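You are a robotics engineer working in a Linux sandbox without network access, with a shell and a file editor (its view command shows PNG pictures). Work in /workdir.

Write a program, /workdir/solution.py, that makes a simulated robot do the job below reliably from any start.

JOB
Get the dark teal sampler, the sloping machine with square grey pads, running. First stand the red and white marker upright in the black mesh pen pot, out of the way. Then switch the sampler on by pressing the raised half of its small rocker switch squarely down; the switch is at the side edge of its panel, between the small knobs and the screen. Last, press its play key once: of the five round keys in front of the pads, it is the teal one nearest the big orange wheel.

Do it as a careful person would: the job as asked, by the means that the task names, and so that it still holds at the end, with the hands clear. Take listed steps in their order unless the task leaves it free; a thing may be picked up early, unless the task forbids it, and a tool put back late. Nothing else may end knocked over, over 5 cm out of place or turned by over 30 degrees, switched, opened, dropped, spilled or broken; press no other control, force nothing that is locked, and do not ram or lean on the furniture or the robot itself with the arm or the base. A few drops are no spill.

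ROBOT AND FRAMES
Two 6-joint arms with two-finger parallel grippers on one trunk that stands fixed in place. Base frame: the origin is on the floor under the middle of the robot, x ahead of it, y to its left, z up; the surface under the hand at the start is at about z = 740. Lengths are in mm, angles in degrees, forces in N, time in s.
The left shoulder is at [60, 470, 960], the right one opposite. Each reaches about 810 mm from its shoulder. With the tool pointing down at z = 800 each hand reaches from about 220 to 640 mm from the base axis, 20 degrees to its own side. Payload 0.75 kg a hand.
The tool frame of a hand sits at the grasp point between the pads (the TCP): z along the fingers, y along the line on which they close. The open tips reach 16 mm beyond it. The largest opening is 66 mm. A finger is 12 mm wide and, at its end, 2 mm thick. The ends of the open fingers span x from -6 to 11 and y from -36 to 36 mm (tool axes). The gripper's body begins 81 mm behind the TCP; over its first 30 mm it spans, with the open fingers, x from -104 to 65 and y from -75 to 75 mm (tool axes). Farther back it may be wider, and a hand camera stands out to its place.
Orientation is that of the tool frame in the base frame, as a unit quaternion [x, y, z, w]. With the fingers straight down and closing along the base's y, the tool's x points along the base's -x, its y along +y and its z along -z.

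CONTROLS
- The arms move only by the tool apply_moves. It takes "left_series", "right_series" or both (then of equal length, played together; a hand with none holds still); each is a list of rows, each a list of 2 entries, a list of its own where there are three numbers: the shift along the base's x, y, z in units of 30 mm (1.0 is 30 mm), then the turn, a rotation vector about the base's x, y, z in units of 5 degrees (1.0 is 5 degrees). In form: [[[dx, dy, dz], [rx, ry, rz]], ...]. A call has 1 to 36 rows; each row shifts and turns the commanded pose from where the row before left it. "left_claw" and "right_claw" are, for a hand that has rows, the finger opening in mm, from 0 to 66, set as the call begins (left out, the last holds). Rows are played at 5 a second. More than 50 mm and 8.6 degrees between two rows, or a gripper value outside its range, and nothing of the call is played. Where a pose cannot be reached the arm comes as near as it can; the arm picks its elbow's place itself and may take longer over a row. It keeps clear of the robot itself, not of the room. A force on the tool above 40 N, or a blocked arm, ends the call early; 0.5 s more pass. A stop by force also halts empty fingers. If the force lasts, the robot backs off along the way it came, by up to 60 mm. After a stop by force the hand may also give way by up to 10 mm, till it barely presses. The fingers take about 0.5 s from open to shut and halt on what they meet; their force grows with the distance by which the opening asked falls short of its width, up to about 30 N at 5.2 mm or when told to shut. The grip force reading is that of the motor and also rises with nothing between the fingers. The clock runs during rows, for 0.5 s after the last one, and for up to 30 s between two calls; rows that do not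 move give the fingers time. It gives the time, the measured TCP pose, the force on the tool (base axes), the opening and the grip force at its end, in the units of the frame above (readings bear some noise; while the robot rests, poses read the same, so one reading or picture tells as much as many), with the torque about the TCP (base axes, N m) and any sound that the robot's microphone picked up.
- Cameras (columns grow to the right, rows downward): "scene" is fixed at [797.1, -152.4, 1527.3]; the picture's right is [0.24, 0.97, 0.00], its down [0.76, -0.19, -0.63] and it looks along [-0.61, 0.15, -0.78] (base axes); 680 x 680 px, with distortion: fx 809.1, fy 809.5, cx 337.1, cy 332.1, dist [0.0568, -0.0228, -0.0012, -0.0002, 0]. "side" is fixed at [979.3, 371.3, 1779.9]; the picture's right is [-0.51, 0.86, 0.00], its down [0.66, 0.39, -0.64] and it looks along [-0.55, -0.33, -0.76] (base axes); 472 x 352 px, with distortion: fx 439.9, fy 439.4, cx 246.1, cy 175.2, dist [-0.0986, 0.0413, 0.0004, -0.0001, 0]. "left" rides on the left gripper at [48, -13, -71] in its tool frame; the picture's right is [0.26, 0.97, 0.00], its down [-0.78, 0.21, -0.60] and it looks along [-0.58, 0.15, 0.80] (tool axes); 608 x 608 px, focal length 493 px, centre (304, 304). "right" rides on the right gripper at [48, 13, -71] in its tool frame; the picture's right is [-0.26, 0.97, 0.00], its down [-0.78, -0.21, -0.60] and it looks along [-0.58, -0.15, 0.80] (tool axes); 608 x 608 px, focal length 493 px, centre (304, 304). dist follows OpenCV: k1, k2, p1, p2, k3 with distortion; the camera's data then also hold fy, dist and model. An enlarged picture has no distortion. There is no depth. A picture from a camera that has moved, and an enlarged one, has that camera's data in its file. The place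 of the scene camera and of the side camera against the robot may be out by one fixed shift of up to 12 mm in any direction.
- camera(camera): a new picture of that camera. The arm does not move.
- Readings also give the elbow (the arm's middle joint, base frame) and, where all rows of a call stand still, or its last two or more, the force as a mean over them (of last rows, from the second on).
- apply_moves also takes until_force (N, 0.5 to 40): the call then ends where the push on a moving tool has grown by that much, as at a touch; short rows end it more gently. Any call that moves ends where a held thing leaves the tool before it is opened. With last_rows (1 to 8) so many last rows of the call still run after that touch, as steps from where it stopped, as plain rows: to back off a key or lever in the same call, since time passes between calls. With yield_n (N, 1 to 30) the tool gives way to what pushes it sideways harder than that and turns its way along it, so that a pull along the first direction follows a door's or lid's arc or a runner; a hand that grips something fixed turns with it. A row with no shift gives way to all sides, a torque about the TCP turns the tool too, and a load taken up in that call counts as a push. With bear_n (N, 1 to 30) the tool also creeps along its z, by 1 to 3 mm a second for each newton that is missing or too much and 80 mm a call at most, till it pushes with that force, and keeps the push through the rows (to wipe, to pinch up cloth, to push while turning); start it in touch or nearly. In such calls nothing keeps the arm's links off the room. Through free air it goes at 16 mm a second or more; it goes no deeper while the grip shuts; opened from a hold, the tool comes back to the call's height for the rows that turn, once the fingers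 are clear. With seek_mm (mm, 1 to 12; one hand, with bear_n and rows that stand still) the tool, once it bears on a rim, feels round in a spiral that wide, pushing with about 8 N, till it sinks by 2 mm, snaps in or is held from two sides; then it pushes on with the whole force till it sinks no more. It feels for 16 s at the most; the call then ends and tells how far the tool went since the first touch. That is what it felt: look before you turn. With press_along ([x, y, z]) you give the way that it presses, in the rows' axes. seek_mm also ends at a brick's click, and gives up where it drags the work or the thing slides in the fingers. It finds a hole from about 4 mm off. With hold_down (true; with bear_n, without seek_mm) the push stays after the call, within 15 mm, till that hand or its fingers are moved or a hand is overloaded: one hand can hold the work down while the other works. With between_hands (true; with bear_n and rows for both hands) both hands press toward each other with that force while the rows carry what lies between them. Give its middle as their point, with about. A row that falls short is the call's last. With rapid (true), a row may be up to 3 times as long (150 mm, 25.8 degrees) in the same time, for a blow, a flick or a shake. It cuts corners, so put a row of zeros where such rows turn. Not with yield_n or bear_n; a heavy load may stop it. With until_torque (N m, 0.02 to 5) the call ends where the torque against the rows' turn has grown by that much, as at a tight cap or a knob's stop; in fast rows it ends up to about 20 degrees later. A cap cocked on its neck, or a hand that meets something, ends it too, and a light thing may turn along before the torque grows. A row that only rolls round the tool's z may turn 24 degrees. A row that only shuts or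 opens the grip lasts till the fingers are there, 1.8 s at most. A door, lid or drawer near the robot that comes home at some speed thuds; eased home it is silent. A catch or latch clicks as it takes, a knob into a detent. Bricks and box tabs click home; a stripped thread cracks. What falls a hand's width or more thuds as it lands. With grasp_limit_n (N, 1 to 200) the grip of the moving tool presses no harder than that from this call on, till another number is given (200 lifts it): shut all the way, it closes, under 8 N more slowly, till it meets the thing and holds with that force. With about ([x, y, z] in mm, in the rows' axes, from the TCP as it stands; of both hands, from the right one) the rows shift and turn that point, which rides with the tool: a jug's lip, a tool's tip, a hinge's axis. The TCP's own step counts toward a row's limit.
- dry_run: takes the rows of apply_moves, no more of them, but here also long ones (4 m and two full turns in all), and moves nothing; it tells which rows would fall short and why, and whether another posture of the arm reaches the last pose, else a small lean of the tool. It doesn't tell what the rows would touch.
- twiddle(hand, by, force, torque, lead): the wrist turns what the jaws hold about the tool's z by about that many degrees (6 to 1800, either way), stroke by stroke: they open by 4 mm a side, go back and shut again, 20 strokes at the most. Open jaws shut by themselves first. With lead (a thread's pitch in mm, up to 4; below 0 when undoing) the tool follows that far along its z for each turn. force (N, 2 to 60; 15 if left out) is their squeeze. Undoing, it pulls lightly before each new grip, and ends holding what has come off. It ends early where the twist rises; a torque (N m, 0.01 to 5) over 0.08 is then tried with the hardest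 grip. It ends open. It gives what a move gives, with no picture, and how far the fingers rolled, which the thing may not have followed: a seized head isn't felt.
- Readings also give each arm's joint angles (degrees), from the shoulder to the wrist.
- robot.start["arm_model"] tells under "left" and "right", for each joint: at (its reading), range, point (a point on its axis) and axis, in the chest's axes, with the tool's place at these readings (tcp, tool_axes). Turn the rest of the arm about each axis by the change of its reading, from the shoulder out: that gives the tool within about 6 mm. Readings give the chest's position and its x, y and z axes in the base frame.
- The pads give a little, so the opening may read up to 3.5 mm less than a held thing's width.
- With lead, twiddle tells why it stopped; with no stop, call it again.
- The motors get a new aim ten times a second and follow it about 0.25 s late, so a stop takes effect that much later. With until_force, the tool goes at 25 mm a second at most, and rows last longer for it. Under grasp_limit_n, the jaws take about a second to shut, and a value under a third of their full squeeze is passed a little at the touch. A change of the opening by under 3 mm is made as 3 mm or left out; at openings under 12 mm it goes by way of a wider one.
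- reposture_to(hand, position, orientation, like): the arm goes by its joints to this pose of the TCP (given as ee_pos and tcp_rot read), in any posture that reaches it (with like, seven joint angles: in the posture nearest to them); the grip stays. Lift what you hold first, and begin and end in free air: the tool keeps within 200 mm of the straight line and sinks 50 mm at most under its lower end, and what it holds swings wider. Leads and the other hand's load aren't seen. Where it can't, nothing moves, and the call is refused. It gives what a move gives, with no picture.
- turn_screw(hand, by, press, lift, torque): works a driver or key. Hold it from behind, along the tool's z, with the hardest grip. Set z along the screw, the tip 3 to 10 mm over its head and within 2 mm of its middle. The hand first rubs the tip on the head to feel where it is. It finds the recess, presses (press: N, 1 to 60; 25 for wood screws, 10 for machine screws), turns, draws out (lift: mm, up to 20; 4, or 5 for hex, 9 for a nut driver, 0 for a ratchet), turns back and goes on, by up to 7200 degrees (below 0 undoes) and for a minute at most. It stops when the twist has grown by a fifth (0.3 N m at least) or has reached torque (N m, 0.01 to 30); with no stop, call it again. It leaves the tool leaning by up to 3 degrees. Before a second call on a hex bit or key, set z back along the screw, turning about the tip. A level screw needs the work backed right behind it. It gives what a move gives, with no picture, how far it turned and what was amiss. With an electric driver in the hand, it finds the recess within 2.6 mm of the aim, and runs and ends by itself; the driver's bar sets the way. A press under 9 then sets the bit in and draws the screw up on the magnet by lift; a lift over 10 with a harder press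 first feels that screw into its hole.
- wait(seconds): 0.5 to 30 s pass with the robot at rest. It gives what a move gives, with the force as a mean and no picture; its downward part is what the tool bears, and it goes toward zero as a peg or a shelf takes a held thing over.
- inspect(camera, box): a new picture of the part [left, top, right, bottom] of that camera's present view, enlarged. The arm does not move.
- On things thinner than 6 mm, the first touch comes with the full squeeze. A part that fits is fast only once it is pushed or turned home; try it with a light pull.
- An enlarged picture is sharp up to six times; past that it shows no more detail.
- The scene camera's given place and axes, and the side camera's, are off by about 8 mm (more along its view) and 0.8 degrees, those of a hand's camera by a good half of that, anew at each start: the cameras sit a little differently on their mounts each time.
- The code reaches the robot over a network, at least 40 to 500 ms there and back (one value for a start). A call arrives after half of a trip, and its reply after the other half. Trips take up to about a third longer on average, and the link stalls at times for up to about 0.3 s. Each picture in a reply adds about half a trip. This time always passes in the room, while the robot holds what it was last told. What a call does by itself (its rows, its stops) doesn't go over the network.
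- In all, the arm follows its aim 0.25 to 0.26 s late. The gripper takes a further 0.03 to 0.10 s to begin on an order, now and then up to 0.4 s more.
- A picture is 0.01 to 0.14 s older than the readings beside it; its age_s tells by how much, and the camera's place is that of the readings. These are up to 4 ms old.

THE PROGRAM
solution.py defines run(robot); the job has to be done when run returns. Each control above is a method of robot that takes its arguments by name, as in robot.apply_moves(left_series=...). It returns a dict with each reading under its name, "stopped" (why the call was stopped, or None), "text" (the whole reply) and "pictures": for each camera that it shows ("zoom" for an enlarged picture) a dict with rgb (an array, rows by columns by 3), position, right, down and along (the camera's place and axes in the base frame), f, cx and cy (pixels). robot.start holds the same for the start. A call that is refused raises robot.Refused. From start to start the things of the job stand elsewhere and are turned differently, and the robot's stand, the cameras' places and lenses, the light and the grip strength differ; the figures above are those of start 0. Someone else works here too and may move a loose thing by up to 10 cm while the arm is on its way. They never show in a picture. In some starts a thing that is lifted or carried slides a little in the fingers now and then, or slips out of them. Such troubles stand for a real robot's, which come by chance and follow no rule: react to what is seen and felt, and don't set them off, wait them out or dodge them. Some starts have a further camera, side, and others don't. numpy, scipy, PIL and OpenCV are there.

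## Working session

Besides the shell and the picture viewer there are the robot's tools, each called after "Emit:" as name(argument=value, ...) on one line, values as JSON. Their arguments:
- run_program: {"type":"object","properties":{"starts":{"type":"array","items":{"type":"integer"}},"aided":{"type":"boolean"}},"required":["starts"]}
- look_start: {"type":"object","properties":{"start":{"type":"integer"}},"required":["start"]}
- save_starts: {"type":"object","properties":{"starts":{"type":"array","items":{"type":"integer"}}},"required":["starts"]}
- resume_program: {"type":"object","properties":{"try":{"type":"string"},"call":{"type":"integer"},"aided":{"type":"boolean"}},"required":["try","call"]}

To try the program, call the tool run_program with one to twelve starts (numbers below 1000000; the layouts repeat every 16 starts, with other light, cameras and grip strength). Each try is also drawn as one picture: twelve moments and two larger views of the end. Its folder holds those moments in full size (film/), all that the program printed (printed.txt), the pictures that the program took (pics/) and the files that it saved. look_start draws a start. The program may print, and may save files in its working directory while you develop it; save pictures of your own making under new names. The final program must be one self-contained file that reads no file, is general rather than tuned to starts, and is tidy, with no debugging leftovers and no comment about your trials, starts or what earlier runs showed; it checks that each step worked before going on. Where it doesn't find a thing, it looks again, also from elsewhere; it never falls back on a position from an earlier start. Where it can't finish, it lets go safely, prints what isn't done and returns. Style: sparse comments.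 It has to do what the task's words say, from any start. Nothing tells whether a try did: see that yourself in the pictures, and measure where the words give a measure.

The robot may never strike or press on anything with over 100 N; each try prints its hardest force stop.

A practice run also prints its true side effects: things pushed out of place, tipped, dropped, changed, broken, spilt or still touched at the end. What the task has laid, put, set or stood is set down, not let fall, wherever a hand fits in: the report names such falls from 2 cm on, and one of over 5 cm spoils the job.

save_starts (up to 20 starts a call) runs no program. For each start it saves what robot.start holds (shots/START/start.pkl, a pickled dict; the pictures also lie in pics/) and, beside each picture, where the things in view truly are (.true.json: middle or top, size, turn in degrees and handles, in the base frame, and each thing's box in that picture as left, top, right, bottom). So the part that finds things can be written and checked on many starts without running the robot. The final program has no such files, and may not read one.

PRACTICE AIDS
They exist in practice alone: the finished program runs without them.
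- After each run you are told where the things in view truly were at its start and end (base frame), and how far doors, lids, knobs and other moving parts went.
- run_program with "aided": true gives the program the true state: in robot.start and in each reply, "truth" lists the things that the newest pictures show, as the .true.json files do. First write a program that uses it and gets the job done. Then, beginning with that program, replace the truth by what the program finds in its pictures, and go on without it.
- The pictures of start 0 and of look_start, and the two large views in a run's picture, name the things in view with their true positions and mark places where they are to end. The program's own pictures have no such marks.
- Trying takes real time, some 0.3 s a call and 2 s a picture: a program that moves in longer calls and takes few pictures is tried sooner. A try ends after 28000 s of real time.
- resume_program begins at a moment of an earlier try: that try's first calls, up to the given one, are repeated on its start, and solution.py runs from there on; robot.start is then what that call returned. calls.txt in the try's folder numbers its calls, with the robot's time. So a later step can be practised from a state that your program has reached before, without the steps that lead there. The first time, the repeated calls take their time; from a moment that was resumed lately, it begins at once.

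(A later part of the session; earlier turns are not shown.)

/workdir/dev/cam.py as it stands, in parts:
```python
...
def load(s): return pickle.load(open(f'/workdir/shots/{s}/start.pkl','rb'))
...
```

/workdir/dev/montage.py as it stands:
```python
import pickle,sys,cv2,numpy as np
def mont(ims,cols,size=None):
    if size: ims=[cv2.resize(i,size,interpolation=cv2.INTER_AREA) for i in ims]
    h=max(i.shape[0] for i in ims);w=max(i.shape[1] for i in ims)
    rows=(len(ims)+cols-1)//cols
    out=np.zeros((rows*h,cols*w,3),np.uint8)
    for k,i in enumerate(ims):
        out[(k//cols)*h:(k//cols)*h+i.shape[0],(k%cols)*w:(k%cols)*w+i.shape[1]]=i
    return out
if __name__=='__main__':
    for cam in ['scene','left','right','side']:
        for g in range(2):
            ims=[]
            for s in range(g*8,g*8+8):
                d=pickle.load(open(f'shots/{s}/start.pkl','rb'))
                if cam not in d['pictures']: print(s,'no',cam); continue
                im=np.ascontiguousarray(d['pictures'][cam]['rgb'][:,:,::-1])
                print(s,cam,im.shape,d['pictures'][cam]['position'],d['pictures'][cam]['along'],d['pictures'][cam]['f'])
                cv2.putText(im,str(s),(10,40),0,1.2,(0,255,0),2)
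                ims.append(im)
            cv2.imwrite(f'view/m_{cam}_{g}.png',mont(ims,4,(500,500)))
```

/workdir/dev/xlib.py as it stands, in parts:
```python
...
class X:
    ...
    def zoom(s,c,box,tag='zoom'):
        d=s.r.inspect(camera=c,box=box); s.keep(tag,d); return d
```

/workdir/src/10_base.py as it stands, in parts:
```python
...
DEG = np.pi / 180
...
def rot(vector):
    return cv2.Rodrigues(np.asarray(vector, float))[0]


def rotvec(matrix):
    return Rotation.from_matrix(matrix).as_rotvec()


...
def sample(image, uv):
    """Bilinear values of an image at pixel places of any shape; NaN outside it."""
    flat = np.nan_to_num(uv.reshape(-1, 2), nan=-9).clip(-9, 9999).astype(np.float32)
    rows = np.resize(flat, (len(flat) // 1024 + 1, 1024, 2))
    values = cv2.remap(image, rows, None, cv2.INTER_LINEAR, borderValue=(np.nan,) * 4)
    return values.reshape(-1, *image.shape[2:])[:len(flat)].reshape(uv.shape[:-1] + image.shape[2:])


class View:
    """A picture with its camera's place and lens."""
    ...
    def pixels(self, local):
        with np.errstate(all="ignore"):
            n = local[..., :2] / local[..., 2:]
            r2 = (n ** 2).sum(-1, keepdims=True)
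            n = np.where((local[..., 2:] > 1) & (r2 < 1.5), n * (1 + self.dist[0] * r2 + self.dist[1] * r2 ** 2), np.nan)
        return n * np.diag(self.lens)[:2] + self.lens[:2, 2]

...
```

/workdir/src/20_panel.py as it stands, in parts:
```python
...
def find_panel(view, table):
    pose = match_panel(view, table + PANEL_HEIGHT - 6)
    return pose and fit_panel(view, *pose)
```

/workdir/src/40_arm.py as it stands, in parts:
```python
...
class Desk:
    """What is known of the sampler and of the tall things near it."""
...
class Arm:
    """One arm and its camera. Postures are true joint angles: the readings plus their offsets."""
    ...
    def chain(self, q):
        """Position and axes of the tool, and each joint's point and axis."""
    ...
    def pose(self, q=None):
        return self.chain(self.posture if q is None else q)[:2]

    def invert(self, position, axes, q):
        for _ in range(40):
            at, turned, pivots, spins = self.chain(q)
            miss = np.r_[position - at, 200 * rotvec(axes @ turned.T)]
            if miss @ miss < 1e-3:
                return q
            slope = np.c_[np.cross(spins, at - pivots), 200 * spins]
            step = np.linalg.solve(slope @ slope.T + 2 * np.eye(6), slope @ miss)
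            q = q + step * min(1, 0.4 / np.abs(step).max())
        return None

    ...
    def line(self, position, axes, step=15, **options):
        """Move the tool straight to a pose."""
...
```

```bash
cd /workdir; for r in 009_start0 009_start7; do grep -A200 plan runs/$r/notes.txt | cut -c1-170; ls runs/$r/pics/*.png | tail -10; done; python3 - <<'E'
import sys,glob; sys.path.insert(0,'dev')
import cv2,numpy as np
from montage import mont
f=[]
for r in('009_start0','009_start7'):
    f+=sorted(glob.glob(f'runs/{r}/pics/*zoom.png'))+sorted(glob.glob(f'runs/{r}/pics/*.png'))[-1:]
ims=[(255*(cv2.imread(n)/255.)**.6).astype(np.uint8) for n in f]
cv2.imwrite('view/a.png',mont(ims,4,(480,480)))
E
```

```text
#27 t=76 plan left 29.763686482027122 [ 8.1 -0.  15.4]
#28 t=84 travel l [43.6 55.6 35.8 -7.5 59.7  3. ] at [581.8  32.7 905.1] miss [15.2 13.3  5.9] band [ 0. 15. 15. 22.  6.  0.] bias [ -0.  -4. -10.   8.  -1. -14.]
#29 t=88 travel r [ 32.6  -0.7 120.9  82.   31.8  -7.7] at [ 391.1 -144.1 1002. ] miss [ 4.4 -6.9 -9.4] band [ 0. 10.  0.  1.  0.  1.] bias [-0.  1.  1.  2.  1. -5.]
#30 t=90 line l [569.8  20.9 864.3] miss [-6.9 -4.1 -8.9] [-1.7  2.1 -1.6] F [9.8, -8.0, 8.8] op 0.0 
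#31 t=91 line l [569.8  20.9 864.3] miss [ 1.7 -0.4  1.4] [-0.1 -0.3  0.1] F [-24.7, 23.5, -1.1] op 0.0 
#32 t=92 line l [569.8  20.9 864.3] miss [-1.2  1.4 -4.8] [ 0.6  0.5 -0.3] F [27.4, -24.8, -2.1] op 0.0 
#33 t=93 line l [569.8  20.9 864.3] miss [-1.1  1.6 -4.3] [ 0.6  0.2 -0.3] F [17.6, -13.5, -4.4] op 0.0 
#34 t=94 line l [569.8  20.9 864.3] miss [ 1.3 -1.9  6.4] [-0.6 -0.3  0.2] F [-3.5, 5.3, -7.1] op 0.0 
#35 t=96 line l [569.8  20.9 864.3] miss [0.7 0.6 1.6] [ 0.6 -0.4 -0.5] F [20.7, -19.5, -1.3] op 0.0 
#36 t=96 obs [ 325.1 -170.5 1046.7] [ 471.   444.7  761.8  333.  -889.4  313.3  816.8  106.2 -567. ] [327.1 190.9]
#39 t=98 line l [570.9  21.4 852.3] miss [-1.  -3.4  2.9] [-0.8 -0.7 -0.3] F [13.1, -14.6, 9.7] op 0.0 
#40 t=99 line l [570.9  21.4 852.3] miss [-1.3 -3.3  2.6] [ 0.  -0.3 -0.9] F [-20.1, 17.4, 4.3] op 0.0 
#41 t=100 line l [570.9  21.4 852.3] miss [-1.1 -3.6  2.4] [-0.3 -0.3 -0.7] F [22.6, -25.7, 8.6] op 0.0 
#42 t=102 line l [570.9  21.4 852.3] miss [-1.1 -3.6  2.5] [-0.3 -0.3 -0.6] F [6.6, -9.8, 5.2] op 0.0 
#43 t=103 line l [570.9  21.4 852.3] miss [-0.9 -3.4  2.5] [-0.6 -0.5 -0. ] F [25.6, -28.0, 8.9] op 0.0 
#44 t=104 line l [570.9  21.4 852.3] miss [-2.  -3.6  2.2] [ 0.5 -0.6 -2.4] F [-7.0, 0.5, 6.2] op 0.0 
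#45 t=105 line l [570.9  21.4 852.3] miss [-1.4 -3.3  2.5] [-0.5 -0.1 -0. ] F [-17.1, 10.3, 4.1] op 0.0 
#46 t=105 obs [ 324.7 -170.4 1045.4] [ 472.9  445.   760.4  334.8 -889.1  312.1  815.   107.  -569.5] [330.3 191.3]
#49 t=108 line l [571.1  21.5 849.4] miss [-1.5 -3.6  5.3] [-0.3 -0.1 -0.2] F [7.1, -14.6, 14.1] op 0.0 
#49 t=108 tip in panel [ 3.7 -2.7 18.6] []
#50 t=109 line l [571.4  21.7 846.4] miss [-0.9 -4.8  7.1] [-0.9 -0.8 -0.5] F [15.9, -24.6, 16.9] op 0.0 
#50 t=109 tip in panel [ 4.  -4.3 17.3] []
#51 t=110 line l [571.7  21.8 843.4] miss [-1.3 -4.7 10.1] [-1.  -0.6 -0.4] F [-16.5, 7.3, 9.7] op 0.0 
#51 t=110 tip in panel [ 3.9 -4.1 17.4] []
#52 t=111 line l [572.   21.9 840.4] miss [-1.6 -4.9 13.1] [-1.  -0.6 -0.4] F [-4.7, -3.2, 13.5] op 0.0 
#52 t=111 tip in panel [ 3.9 -4.2 17.4] []
#53 t=112 line l [572.2  22.  837.4] miss [-0.7 -6.1 15.4] [-1.2 -0.8 -0.1] F [-11.6, 1.9, 15.4] op 0.0 
#53 t=112 tip in panel [ 4.4 -5.6 16.7] []
#54 t=114 line l [572.5  22.2 834.4] miss [-0.1 -7.1 17.6] [-1.3 -1.4 -0.8] F [0.6, -10.7, 19.1] op 0.0 
#54 t=114 tip in panel [ 4.9 -6.9 15.8] []
#55 t=115 line l [572.8  22.3 831.4] miss [-0.3 -7.3 20.4] [-1.4 -1.5 -0.5] F [-16.8, 7.6, 14.3] op 0.0 
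#55 t=115 tip in panel [ 5.  -7.1 15.6] []
#56 t=115 obs [ 325.  -170.  1044.8] [ 474.2  445.   759.7  335.5 -889.1  311.4  814.   107.2 -570.9] [331.6 191.5]
#59 t=118 line l [567.   19.6 894.1] miss [ 3.6 10.2 -5.2] [0.9 1.2 1.1] F [-3.9, 3.2, -7.3] op 0.0 
runs/009_start0/pics/048_right.png
runs/009_start0/pics/049_zoom.png
runs/009_start0/pics/050_side.png
runs/009_start0/pics/059_right.png
runs/009_start0/pics/060_zoom.png
runs/009_start0/pics/061_side.png
runs/009_start0/pics/071_right.png
runs/009_start0/pics/072_zoom.png
runs/009_start0/pics/073_side.png
runs/009_start0/pics/075_right.png
#27 t=78 plan right 38.622955635735906 [ 8.1  0.  15.4]
#28 t=86 travel r [38.5 57.8 35.1 -2.2 48.6  0.9] at [617.3 -35.5 886.9] miss [ -1.5  -2.6 -11.9] band [ 4.  6. 11. 11. 10.  0.] bias [  0.   1. -10.  -2.  -5.   2.]
#29 t=90 travel l [ 31.7   6.7 111.5  79.   30.9  -3.4] at [ 433.2  130.4 1002.2] miss [ 0.3  8.7 -9.2] band [ 0. 13.  0.  2.  0.  6.] bias [ 3. -2.  2. -5.  0.  8.]
#30 t=91 line r [622.  -31.4 863.9] miss [ 0.3 -0.1 -7.5] [ 0.  -0.2  0.9] F [-4.4, -4.8, 4.4] op 0.0 
#31 t=93 line r [622.  -31.4 863.9] miss [1.2 0.2 0.8] [-0.1 -0.2 -0.1] F [4.3, 2.4, -2.1] op 0.0 
#32 t=93 obs [ 364.8  158.5 1048.2] [-447.   419.   790.3  333.4  897.9 -287.4 -830.1  135.  -541.1] [288.1 187.4]
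#35 t=96 line r [623.1 -30.9 852. ] miss [-3.7  4.6 -0.4] [1.4 0.6 0.4] F [-1.2, -1.3, 4.9] op 0.0 
#36 t=97 line r [623.1 -30.9 852. ] miss [ 1.1 -1.8 -1.4] [-0.  -0.3 -0.3] F [-18.0, -14.0, 1.6] op 0.0 
#37 t=98 line r [623.1 -30.9 852. ] miss [-0.3 -0.5 -1.3] [-0.4  0.2  0.6] F [-3.2, -2.7, 3.3] op 0.0 
#38 t=98 obs [ 364.2  158.  1047.2] [-450.7  418.9  788.3  334.3  898.  -286.  -827.7  134.6 -544.8] [284.7 188.5]
#41 t=101 line r [623.4 -30.8 849. ] miss [0.4 1.4 0.7] [ 0.2 -0.2  0.2] F [7.6, 5.6, 4.6] op 0.0 
#41 t=101 tip in panel [ 7.1  1.1 13.6] []
#42 t=103 line r [623.7 -30.7 846. ] miss [0.2 0.7 1.2] [ 0.3 -0.1 -0.3] F [-20.6, -16.7, 3.7] op 0.0 
#42 t=103 tip in panel [ 6.6  0.6 11.1] []
#43 t=104 line r [623.9 -30.5 843. ] miss [0.4 0.8 3.8] [ 0.1 -0.4  0.1] F [3.9, 3.8, 7.6] op 0.0 
#43 t=104 tip in panel [ 7.2  0.6 10.7] []
#44 t=105 reply ['heard: click']
#44 t=105 line r [624.2 -30.4 840. ] miss [1.8 1.3 4.5] [ 0.2 -0.6  0.1] F [-22.8, -18.8, 3.3] op 0.0 
#44 t=105 tip in panel [8.8 0.4 8.2] ['heard: click']
#45 t=105 obs [ 364.3  157.8 1046. ] [-452.1  418.8  787.5  335.3  897.9 -285.  -826.5  135.2 -546.5] [282.4 188.5]
#48 t=109 line r [619.3 -32.7 893.8] miss [ -0.1  -1.5 -11.4] [-0.6  0.8 -0.1] F [5.0, 2.9, -7.5] op 0.0 
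runs/009_start7/pics/043_left.png
runs/009_start7/pics/044_zoom.png
runs/009_start7/pics/045_side.png
runs/009_start7/pics/050_left.png
runs/009_start7/pics/051_zoom.png
runs/009_start7/pics/052_side.png
runs/009_start7/pics/058_left.png
runs/009_start7/pics/059_zoom.png
runs/009_start7/pics/060_side.png
runs/009_start7/pics/063_left.png
```

View /workdir/view/a.png

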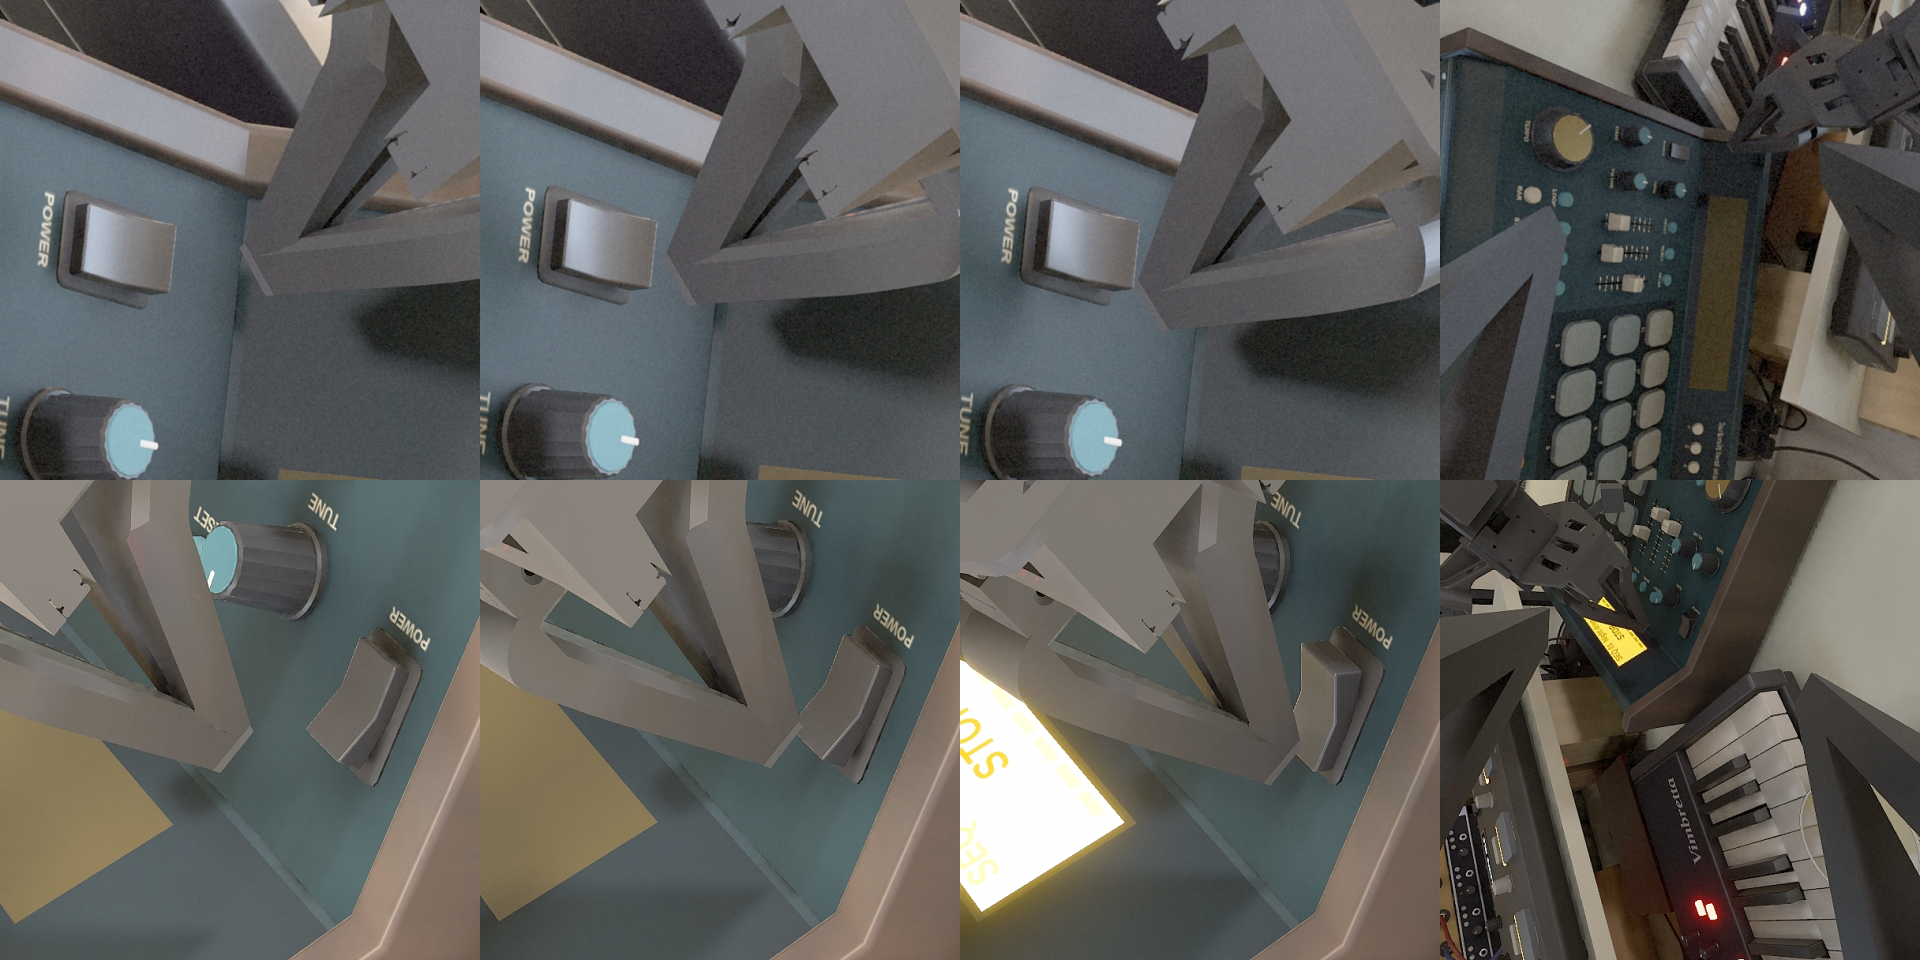

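```bash
cd /workdir; cat > dev/lg.py <<'E'
import sys,pickle,glob; sys.path.insert(0,'/workdir/dev')
for f in sorted(glob.glob('/workdir/src/*.py')): exec(open(f).read())
np.set_printoptions(suppress=True,precision=2,linewidth=220)
def loadlog(run):
    L=pickle.load(open(f'/workdir/runs/{run}/log.pkl','rb'))
    for n,a,e in L:
        for p in e.get('pictures',{}).values(): p['rgb']=cv2.imdecode(p['rgb'],1)
    return L
class Stub:
    def __init__(s,L): s.start=L[0][2]
def arms(L):
    d=Desk(); return {h:Arm(Stub(L),h,d) for h in('left','right')}
def torque(a,e):
    p,R,P,S=a.chain(e['arm']['read']); h=a.side
    return np.cross(S,p-P)@np.array(e[h+'_force'])/1000+S@np.array(e[h+'_moment'])
E
cat > /tmp/a.py <<'E'
exec(open('/workdir/dev/lg.py').read())
for run in('009_start0','009_start7'):
  L=loadlog(run); A=arms(L)
  for h in A:
    E=[e for n,a,e in L if e.get('arm',{}).get('side')==h]
    print(run,h,L[0][2][h+'_ee_pos'],L[0][2][h+'_tcp_rot'])
    for e in E[:16]:
        m=e['arm']; print((m['read']/DEG).round().astype(int),'s',m['sense'].round().astype(int),'lag',((m['aim']-m['read'])/DEG).round(1),'tau',-torque(A[h],e))
E
python3 /tmp/a.py
```

```text
009_start0 left [330.5, 127.1, 1044.5] [0.001, 1.0, 0.006, -0.005]
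[  4 -17 102   1  95  -1] s [-1 -1  1  0  1 -1] lag [ 0.6 -0.9  1.2 -0.9 -0.7  0.3] tau [ 0.13 -0.01  4.12  0.12  2.87 -0.04]
[44 37 65 37 47 48] s [ 1  1 -1  1 -1  1] lag [-0.1  0.8 -1.2  0.2  1.  -0.2] tau [-1.24  1.85 -0.17 -0.17 -1.14  0.04]
[ 58  37  58 -32  55 -89] s [ 1 -1 -1 -1  1 -1] lag [ 0.2 -2.   2.3 -2.4 -3.1  2.4] tau [ 1.21 -3.47 -4.32 -0.74 -2.21 -0.11]
[ 59  26  98 -80  29 -32] s [ 1 -1  1 -1 -1  1] lag [ 0.1 -1.7  1.5 -7.  -0.3  7.4] tau [-1.23 -2.29  3.03  0.46  1.53 -0.09]
[ 57  45  45  -7  53 136] s [-1  1 -1  1  1  1] lag [-0.6  0.1 -0.3  1.9 -0.8 -1.3] tau [-0.02 -4.18 -7.61 -0.14 -5.52  0.08]
[ 68  43  72  -1  28 165] s [ 1 -1  1  1 -1  1] lag [-0.4 -2.2  0.5  3.4 -1.9 -3.1] tau [ 0.01 -1.34  4.53  0.08  2.94  0.08]
[ 60  30  84   3  46 161] s [-1 -1  1  1  1 -1] lag [-0.9 -2.1  0.9  2.2 -1.5 -2.3] tau [-0.5  -0.5   5.47 -0.09  4.08  0.06]
[42 55 37 -9 57  2] s [-1  1 -1 -1  1 -1] lag [ 0.1  1.2 -2.6 -1.3  0.9  0.3] tau [ 0.71 -3.69 -7.26 -0.28 -6.05 -0.12]
[42 57 41 -2 53  3] s [ 1  1  1  1 -1  1] lag [ 0.4  1.4 -1.4 -1.1  0.8  1.3] tau [0.37 6.97 5.9  0.38 2.75 0.15]
[43 57 39 -6 55  6] s [ 1  1 -1 -1  1  1] lag [ 0.4  1.1 -2.5 -1.5  0.9  1.1] tau [ 0.84 -3.7  -7.17 -0.14 -5.77 -0.04]
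[43 58 39 -6 55  5] s [ 1 -1  1  1  0  1] lag [ 0.4 -1.7 -1.  -1.3  0.4  1.1] tau [-0.33  1.99  6.66  0.16  5.99  0.05]
[43 57 40 -6 54  5] s [ 1 -1  1 -1 -1  1] lag [ 0.4 -1.9 -1.7 -1.3  0.7  1.4] tau [ 1.01 -0.9   2.83  0.22  3.31 -0.02]
[43 57 38 -6 55  6] s [ 1 -1 -1  0  0  1] lag [ 0.4 -1.8 -1.7 -1.3  0.4  1.2] tau [ 1.05 -5.13 -3.8   0.25 -1.51  0.11]
[43 57 39 -6 55  5] s [ 1 -1  1 -1 -1  0] lag [ 0.3 -1.5 -0.9 -1.2  0.3  0.6] tau [-0.62  1.56  5.11 -0.14  4.61 -0.08]
[43 57 41 -6 51  6] s [ 0  1  1  1 -1  1] lag [-0.1  1.9 -2.1 -0.9  1.9  1.1] tau [-1.55  8.18  7.59  0.2   3.88  0.2 ]
[43 58 39 -6 53  5] s [-1  1 -1  1  1  0] lag [-0.3  1.7 -1.6 -1.1  1.1  0.7] tau [-0.24  0.38 -3.72  0.07 -3.96  0.09]
009_start0 right [335.6, -112.2, 1044.7] [-0.001, 1.0, -0.006, -0.004]
[24 14 95 42 46 77] s [-1 -1  1  1 -1  1] lag [-0.6 -1.1  0.4  2.3  0.1 -2.3] tau [ 1.27 -0.99  4.   -0.41  2.71  0.12]
[ 26  39  46  26  82 103] s [ 1  1 -1 -1  1  1] lag [-0.1  0.6 -0.7  1.   0.3 -0.9] tau [-1.93 -3.3  -6.92  0.57 -5.66  0.06]
[ 37  13  92  -2  37 161] s [ 1 -1  1 -1 -1  1] lag [-0.5 -1.9  1.4  2.4 -2.3 -2.3] tau [ 0.52 -0.22  4.72  0.08  2.77 -0.06]
[ 49   7 120   0  33 160] s [ 1 -1  1  1 -1 -1] lag [-0.6 -0.7  0.9  2.9 -2.6 -3.2] tau [ 0.02 -0.37  4.24  0.11  2.27  0.07]
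[  4 -16 102   4  95  -5] s [-1 -1 -1  1  1 -1] lag [ 0.6 -0.9  0.4 -1.  -1.   0.4] tau [-0.01 -2.2  -2.45  0.09  0.33 -0.05]
[ 32  -1 122  82  29  -9] s [ 1  1  1  1 -1 -1] lag [-0.1  1.1 -0.   0.2  0.5 -0.7] tau [ 0.78  2.55  3.01 -0.53  0.08  0.05]
009_start7 left [271.8, 103.0, 1074.9] [0.001, 1.0, 0.005, -0.003]
[ 52  44  57  -5  24 165] s [-1  1 -1 -1 -1  1] lag [-0.5  0.2 -0.3  3.2 -2.1 -2.8] tau [ 0.55 -0.83 -5.4  -0.09 -3.65 -0.06]
[40 45 60 61 33 60] s [-1  1  1  1  1 -1] lag [-0.4  0.8 -1.1  0.4  1.6 -0.4] tau [-0.58  2.79  1.65 -0.46  0.22 -0.06]
[  60   49   50  -51   44 -109] s [ 1  1 -1 -1  1 -1] lag [ 0.1 -0.8  1.8 -2.1 -2.6  2.1] tau [ 1.4   2.61  0.66  0.25 -1.04 -0.12]
[ 41  49  46  10  47 -92] s [-1 -1 -1  1  1  1] lag [ 0.2 -3.6  2.2 -0.8 -3.6  0.7] tau [-1.25 -5.52 -4.21  0.07 -1.58  0.07]
[  64   41   72    0   25 -164] s [ 1 -1  1 -1 -1 -1] lag [-0.1 -2.5  1.3  2.5 -3.1 -2.6] tau [ 1.06 -0.81  5.36 -0.02  3.18 -0.14]
[  71   33   82  -30   54 -129] s [ 1 -1  1 -1  1  1] lag [ 0.  -2.7  1.6 -0.6 -2.5  0.8] tau [-1.85 -0.08  5.51  0.27  4.33 -0.06]
[  4 -17 102   2  94  -1] s [-1 -1  1  1  1  1] lag [ 0.7 -1.5  1.7 -0.8 -1.   0.9] tau [-0.25  0.53  5.14 -0.19  3.28  0.05]
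[ 32   6 113  79  29  -6] s [ 1  1  1  1 -1 -1] lag [ 0.3  1.  -0.3 -0.3  0.2  0.3] tau [ 0.55  2.34  2.72 -0.37  0.03  0.15]
009_start7 right [314.6, -162.8, 1045.7] [0.0, 1.0, -0.004, -0.003]
[  4 -17 102   1  95  -1] s [-1 -1  1  0  1 -1] lag [ 0.4 -1.1  1.2 -0.8 -0.4  0.3] tau [ 0.03  0.15  4.85  0.    3.42 -0.02]
[23 30 66 24 70 64] s [ 1  1 -1  1 -1  1] lag [-0.1  0.6 -1.1  0.7  0.5 -0.4] tau [-1.32 -1.55 -5.13  0.52 -4.03  0.05]
[ 32  18  88  -5  38 162] s [ 1 -1  1 -1 -1  1] lag [-0.3 -2.3  1.4  2.1 -2.2 -2. ] tau [ 0.62 -0.43  4.28  0.12  2.67 -0.07]
[ 10  13 111  81  39  65] s [-1 -1  1  1  1 -1] lag [-0.7 -0.9  0.3  2.5  1.5 -3.2] tau [ 1.65 -2.36  2.98 -0.65  2.01  0.06]
[ 34  10 121  39  45  72] s [ 1 -1  1 -1  1  1] lag [-0.3 -0.5  0.1  1.5  0.6 -1.9] tau [ 1.9  -1.03  4.16 -0.43  3.3  -0.06]
[38 58 36 -1 50 -5] s [ 1  1 -1 -1  1 -1] lag [ 0.5  0.7 -2.1 -1.6  0.5  1.2] tau [ 0.85 -2.74 -6.51  0.05 -5.73 -0.08]
[39 61 37 -3 44 -2] s [ 1  1  1 -1 -1  1] lag [ 0.6  0.4 -0.8 -2.1 -0.2  1.7] tau [ 0.77  1.99  0.1   0.1  -0.94 -0.04]
[39 61 36 -4 46  0] s [ 1 -1 -1 -1  1  1] lag [ 0.5 -1.1 -1.4 -1.5  0.3  1.4] tau [ 0.56 -1.24 -0.17  0.02  0.28 -0.05]
[39 61 37 -2 43 -1] s [ 1  1  1  1 -1 -1] lag [ 0.2  0.8 -1.7 -1.3  0.8  1. ] tau [0.23 3.07 1.48 0.13 0.1  0.02]
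[39 62 37 -5 44  0] s [ 0  1 -1 -1  1  1] lag [ 0.1  1.  -2.4 -1.5  1.3  1.1] tau [-0.05 -1.11 -3.64 -0.15 -3.08 -0.05]
[39 62 36 -4 45 -1] s [ 1  1 -1  1  1 -1] lag [ 0.4  0.6 -1.9 -1.5  0.7  1.1] tau [ 0.1   1.53  0.2   0.11 -0.61  0.07]
[39 62 36 -4 44  0] s [ 1  1  1 -1 -1  1] lag [ 0.5  0.5 -1.  -1.8  0.4  1.7] tau [ 0.21  3.91  3.38  0.05  1.61 -0.02]
[39 62 36 -4 44  0] s [ 1  1  1 -1 -1  1] lag [ 0.4  0.6 -1.1 -1.7  0.5  1.2] tau [ 0.27 -0.16 -3.53 -0.03 -3.45 -0.01]
[39 62 36 -4 43  0] s [ 0  1  1  0 -1 -1] lag [ 0.2  0.9 -1.4 -1.5  0.6  1. ] tau [-0.34  5.57  3.81 -0.09  1.31 -0.1 ]
[39 63 35 -4 44  0] s [ 0  1 -1  1 -1 -1] lag [ 0.   0.5 -1.2 -1.3  0.2  1.2] tau [ 0.52 -0.83 -4.23  0.09 -3.92  0.03]
[39 59 35 -4 49  0] s [ 1 -1 -1  1  1 -1] lag [ 0.5 -2.1 -1.8 -1.5  0.7  1.1] tau [ 0.49 -4.38 -1.63 -0.02  0.48 -0.02]
```

```bash
cd /workdir; cat > /tmp/a.py <<'E'
exec(open('/workdir/dev/lg.py').read())
def grav(a,q):
    p,R,P,S=a.chain(q); tau=np.zeros(6)
    for m,c,n in((.9,p+R@[-10,0,-110],6),(.6,(P[2]+P[4])/2,3),(.8,(P[1]+P[2])/2,2)):
        tau[:n]+=(S[:n]*np.cross(c-P[:n],[0,0,-9.8e-3*m])).sum(1)
    return tau
for run in('009_start0','009_start7'):
  L=loadlog(run); A=arms(L)
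  for h,a in A.items():
    E=[e['arm'] for n,_,e in L if e.get('arm',{}).get('side')==h]
    if run=='009_start0' and h=='left': E=E[:14]
    if run=='009_start7' and h=='right': E=E[:12]
    G=np.array([grav(a,m['read']) for m in E]); S=np.array([m['sense'] for m in E])
    def lag(x):
        o=[]
        for m in E:
            p,R=a.pose(m['aim']); o.append((a.invert(p+x[:3],R@rot(x[3:6]*DEG),m['aim'])-m['read'])/DEG)
        return np.array(o)
    def res(x): return np.r_[((lag(x)-S*x[6:12]-G*x[12:18])*(np.abs(S)==1)).ravel(),x[12:]*.01]
    s=least_squares(res,np.zeros(18),loss='soft_l1',f_scale=.2,diff_step=None,x_scale=1,jac='3-point'); x=s.x
    print(run,h,L[0][2][h+'_ee_pos']+x[:3],'dR',rotvec(a.tool[1]@rot(x[3:6]*DEG)@np.diag([-1,1,-1]))/DEG,'band',x[6:12],'g',x[12:])
    for l,s_,g,r in zip(lag(x),S,G,s.fun[:-6].reshape(-1,6)): print('   ',s_.round().astype(int),l.round(1),g.round(1),r.round(1))
E
sed -i 's/if miss @ miss < 1e-3:/if miss @ miss < 1e-4:/' src/40_arm.py; sed -i "s/^exec(open('\/workdir\/dev\/lg.py').read())/&\nexec(open('\/workdir\/src\/40_arm.py').read().replace('< 1e-4','< 1e-14'))/" /tmp/a.py;  python3 /tmp/a.py
```

```text
009_start0 left [ 329.26  126.78 1053.24] dR [-0.36 -0.21 -0.13] band [0.14 1.35 0.43 0.1  0.17 0.32] g [-0.   -0.18 -0.1  -0.87  0.29 -5.53]
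    [-1 -1  1  0  1 -1] [-0.1 -1.4 -0.   0.1  0.4 -0.4] [ 0.   3.1  3.6 -0.   0.1  0. ] [ 0.1  0.5 -0.1  0.   0.2 -0.1]
    [ 1  1 -1  1 -1  1] [ 0.1 -0.4 -0.2  0.1 -0.1  0.1] [ 0.   8.2  3.9 -0.3  0.3  0.1] [-0.  -0.3  0.6 -0.2  0.   0.1]
    [ 1 -1 -1 -1  1 -1] [ 0.2 -1.6 -0.7 -0.5  0.   0. ] [ 0.   8.1  3.9  0.3  0.3 -0. ] [ 0.1  1.2  0.1 -0.1 -0.2  0.1]
    [ 1 -1  1 -1 -1  1] [ 0.2 -2.7  0.3 -0.6 -0.2  0.8] [ 0.   6.9  3.5  0.3 -0.1 -0.1] [ 0.  -0.   0.3 -0.3  0.   0.1]
    [-1  1 -1  1  1  1] [-0.1 -0.2 -1.3  0.1  0.3  0.1] [0.  8.7 4.  0.1 0.4 0. ] [ 0.1  0.  -0.5  0.1  0.   0. ]
    [ 1 -1  1  1 -1  1] [ 0.1 -2.9 -0.3 -0.  -0.1  0.4] [0.  8.2 3.6 0.  0.4 0. ] [-0.  -0.  -0.4 -0.1 -0.   0.1]
    [-1 -1  1  1  1 -1] [-0.2 -2.7 -0.   0.1  0.3 -0.2] [ 0.   7.2  3.4 -0.   0.2  0. ] [-0.1 -0.  -0.1  0.   0.1  0.1]
    [-1  1 -1 -1  1 -1] [-0.2 -0.1 -1.6  0.1  0.5 -0.7] [ 0.   9.2  4.   0.1  0.5 -0. ] [-0.   0.2 -0.8  0.2  0.2 -0.5]
    [ 1  1  1  1 -1  1] [ 0.1 -0.1  0.1  0.3  0.1  0.2] [ 0.   9.2  4.   0.   0.5 -0. ] [-0.   0.2  0.1  0.2  0.1 -0.1]
    [ 1  1 -1 -1  1  1] [ 0.1 -0.4 -0.9 -0.3  0.1  0.1] [ 0.   9.3  4.   0.1  0.5 -0. ] [-0.  -0.1 -0.1 -0.1 -0.2 -0.2]
    [ 1 -1  1  1  0  1] [ 0.2 -3.2  0.2  0.  -0.2  0.1] [ 0.   9.3  4.   0.1  0.4 -0. ] [ 0.  -0.   0.2  0.  -0.  -0. ]
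    [ 1 -1  1 -1 -1  1] [ 0.1 -3.2 -0.5 -0.   0.1  0.4] [ 0.   9.3  4.   0.1  0.5 -0. ] [ 0.  -0.2 -0.5  0.   0.1  0. ]
    [ 1 -1 -1  0  0  1] [ 0.1 -3.2 -0.5 -0.  -0.2  0.2] [ 0.   9.3  4.   0.1  0.5 -0. ] [-0.  -0.2  0.3 -0.  -0.  -0.1]
    [ 1 -1  1 -1 -1  0] [ 0.1 -2.9  0.3  0.2 -0.3 -0.5] [ 0.   9.3  4.   0.1  0.5 -0. ] [-0.  -0.   0.2  0.3 -0.3 -0. ]
009_start0 right [ 333.73 -112.75 1054.02] dR [ 0.19 -0.33  0.11] band [0.21 0.97 0.49 0.12 0.27 0.08] g [ 0.   -0.22 -0.06 -0.53  0.32  2.41]
    [-1 -1  1  1 -1  1] [-0.2 -2.4  0.4  0.4 -0.3  0.1] [ 0.   6.2  3.7 -0.3  0.2  0. ] [ 0.  -0.1  0.1  0.2 -0.1 -0.1]
    [ 1  1 -1 -1  1  1] [ 0.2 -0.5 -0.7 -0.1  0.4  0.1] [ 0.   8.1  3.7 -0.3  0.2  0. ] [ 0.   0.3  0.  -0.1  0.1  0. ]
    [ 1 -1  1 -1 -1  1] [ 0.2 -2.5  0.2 -0.  -0.1  0.2] [0.  6.2 3.8 0.  0.4 0. ] [-0.  -0.2 -0.   0.1  0.1  0.1]
    [ 1 -1  1  1 -1 -1] [ 0.3 -1.9  0.2  0.1 -0.2  0. ] [0.  4.8 3.  0.  0.2 0. ] [ 0.1  0.1 -0.1  0.  -0.   0.1]
    [-1 -1 -1  1  1 -1] [-0.2 -1.5 -0.8 -0.   0.2 -0.2] [ 0.   3.1  3.6 -0.1  0.1  0. ] [ 0.   0.1 -0.1 -0.2 -0.1 -0.1]
    [ 1  1  1  1 -1 -1] [ 0.2 -0.4  0.3  0.2 -0.3  0.1] [ 0.   4.7  3.6 -0.3 -0.1  0.1] [ 0.  -0.4  0.1 -0.   0.   0. ]
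009_start7 left [ 271.25  104.55 1083.36] dR [-0.42 -0.25 -0.11] band [0.21 1.3  0.28 0.23 0.15 0.13] g [-0.   -0.23  0.01  0.23 -1.    2.05]
    [-1  1 -1 -1 -1  1] [-0.1 -0.5 -0.7 -0.3 -0.6  0.5] [0.  8.8 4.1 0.1 0.6 0. ] [ 0.1  0.2 -0.5 -0.1  0.2  0.4]
    [-1  1  1  1  1 -1] [-0.2 -0.6  0.1  0.   0.4  0.1] [ 0.   8.7  4.  -0.3  0.2  0.1] [ 0.   0.1 -0.2 -0.1  0.4  0.1]
    [ 1  1 -1 -1  1 -1] [ 0.2 -0.9 -0.1 -0.2 -0.1 -0.4] [ 0.   8.9  4.   0.4  0.3 -0. ] [ 0.  -0.1  0.2 -0.  -0.  -0.2]
    [-1 -1 -1  1  1  1] [-0.1 -3.4 -0.2 -0.  -0.5  0.1] [ 0.   9.   4.  -0.2  0.5 -0.1] [ 0.1 -0.   0.1 -0.2 -0.1  0.1]
    [ 1 -1  1 -1 -1 -1] [ 0.2 -3.3  0.6 -0.2 -0.8 -0. ] [ 0.   8.2  3.7 -0.   0.5 -0. ] [-0.  -0.1  0.2  0.1 -0.2  0.1]
    [ 1 -1  1 -1  1  1] [ 0.2 -3.   0.4 -0.2  0.1  0.1] [0.  7.3 3.3 0.2 0.  0. ] [ 0.  -0.   0.1 -0.  -0.1 -0.1]
    [-1 -1  1  1  1  1] [-0.4 -1.8  0.4  0.3  0.1 -0.2] [ 0.   3.   3.6 -0.   0.1  0. ] [-0.2  0.2  0.1  0.   0.1 -0.3]
    [ 1  1  1  1 -1 -1] [ 0.2 -0.2  0.1  0.4 -0.1 -0. ] [ 0.   5.4  3.7 -0.3 -0.   0.1] [ 0.  -0.2 -0.2  0.3  0.  -0. ]
009_start7 right [ 315.05 -162.65 1052.39] dR [ 0.38 -0.47 -0.02] band [0.18 1.03 0.43 0.13 0.15 0.22] g [-0.   -0.15 -0.11 -0.58 -0.53 -2.98]
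    [-1 -1  1  0  1 -1] [-0.2 -1.4  0.2  0.1  0.1 -0.2] [ 0.   3.1  3.6 -0.   0.1  0. ] [-0.1  0.1  0.1  0.   0.   0. ]
    [ 1  1 -1  1 -1  1] [ 0.1 -0.3 -0.8  0.2 -0.2  0.2] [ 0.   7.5  3.7 -0.2  0.2  0. ] [-0.1 -0.2  0.1 -0.   0.   0. ]
    [ 1 -1  1 -1 -1  1] [ 0.2 -2.3 -0.1 -0.1 -0.2  0.2] [0.  6.5 3.8 0.1 0.4 0. ] [ 0.  -0.3 -0.1  0.1  0.2  0. ]
    [-1 -1  1  1  1 -1] [-0.2 -2.  -0.   0.4  0.2 -0.4] [ 0.   5.7  3.4 -0.4 -0.2  0. ] [-0.  -0.1 -0.1  0.  -0.1 -0.1]
    [ 1 -1  1 -1  1  1] [ 0.2 -1.8  0.1 -0.   0.3  0.2] [ 0.   4.9  2.8 -0.2 -0.   0. ] [ 0.  -0.  -0.   0.   0.2 -0. ]
    [ 1  1 -1 -1  1 -1] [ 0.1 -0.2 -1.3 -0.1 -0.1 -0. ] [ 0.   9.4  4.1  0.   0.5 -0. ] [-0.   0.2 -0.5  0.1  0.1  0.2]
    [ 1  1  1 -1 -1  1] [ 0.2 -0.6  0.2 -0.5 -1.   0.3] [ 0.   9.5  4.   0.   0.6 -0. ] [ 0.  -0.2  0.2 -0.3 -0.6  0.1]
    [ 1 -1 -1 -1  1  1] [ 0.2 -2.1 -0.4 -0.1 -0.6  0.2] [ 0.   9.5  4.1  0.   0.6 -0. ] [-0.   0.4  0.4  0.1 -0.4 -0.1]
    [ 1  1  1  1 -1 -1] [-0.1 -0.2 -0.5  0.3 -0.1 -0.3] [ 0.   9.5  4.   0.   0.6 -0. ] [-0.   0.2 -0.5  0.2  0.4 -0. ]
    [ 0  1 -1 -1  1  1] [-0.2 -0.1 -1.2  0.   0.4 -0.2] [ 0.   9.5  4.   0.   0.6 -0. ] [-0.   0.3 -0.4  0.2  0.5 -0.5]
    [ 1  1 -1  1  1 -1] [ 0.1 -0.5 -0.7  0.  -0.3 -0.2] [ 0.   9.5  4.   0.   0.5 -0. ] [-0.  -0.1  0.1 -0.1 -0.1 -0. ]
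    [ 1  1  1 -1 -1  1] [ 0.2 -0.6  0.2 -0.3 -0.5  0.4] [ 0.   9.5  4.   0.   0.6 -0. ] [-0.  -0.2  0.2 -0.2 -0.1  0.2]
```

```bash
cd /workdir; cat > /tmp/b.py <<'E'
exec(open('/workdir/dev/lg.py').read())
from montage import mont
ims=[]
for run in('009_start0','009_start7'):
  L=loadlog(run)
  for i,(n,a,e) in enumerate(L):
    if n!='camera' or a['camera'] not in('left','right'): continue
    v=View(e['pictures'][a['camera']]); f=find_panel(v,740)
    if not f: continue
    R,t,_=f; eye=-R.T@t
    if eye[1]<60: continue
    X,Z=np.meshgrid(np.arange(-220,180,.4),np.arange(100,-90,-.4)); P=np.stack([X,0*X+32,Z],-1)
    im=np.nan_to_num(sample(v.rgb,v.pixels(P@R.T+t))); im=(255*(im[...,::-1]/255)**.6).astype(np.uint8).copy()
    for x in range(-200,180,50): cv2.line(im,(int((x+220)/.4),0),(int((x+220)/.4),500),(0,255,0) if x else (0,0,255))
    for z in(0,50): cv2.line(im,(0,int((100-z)/.4)),(1000,int((100-z)/.4)),(0,255,0))
    print(run,i,eye); ims.append(im)
cv2.imwrite('view/a.png',mont(ims[-4:],2))
E
python3 /tmp/b.py
```

```text
009_start0 19 [-104.91  116.06  173.07]
009_start7 6 [-90.02  70.87 224.35]
009_start7 11 [  0.39 122.13 149.21]
```

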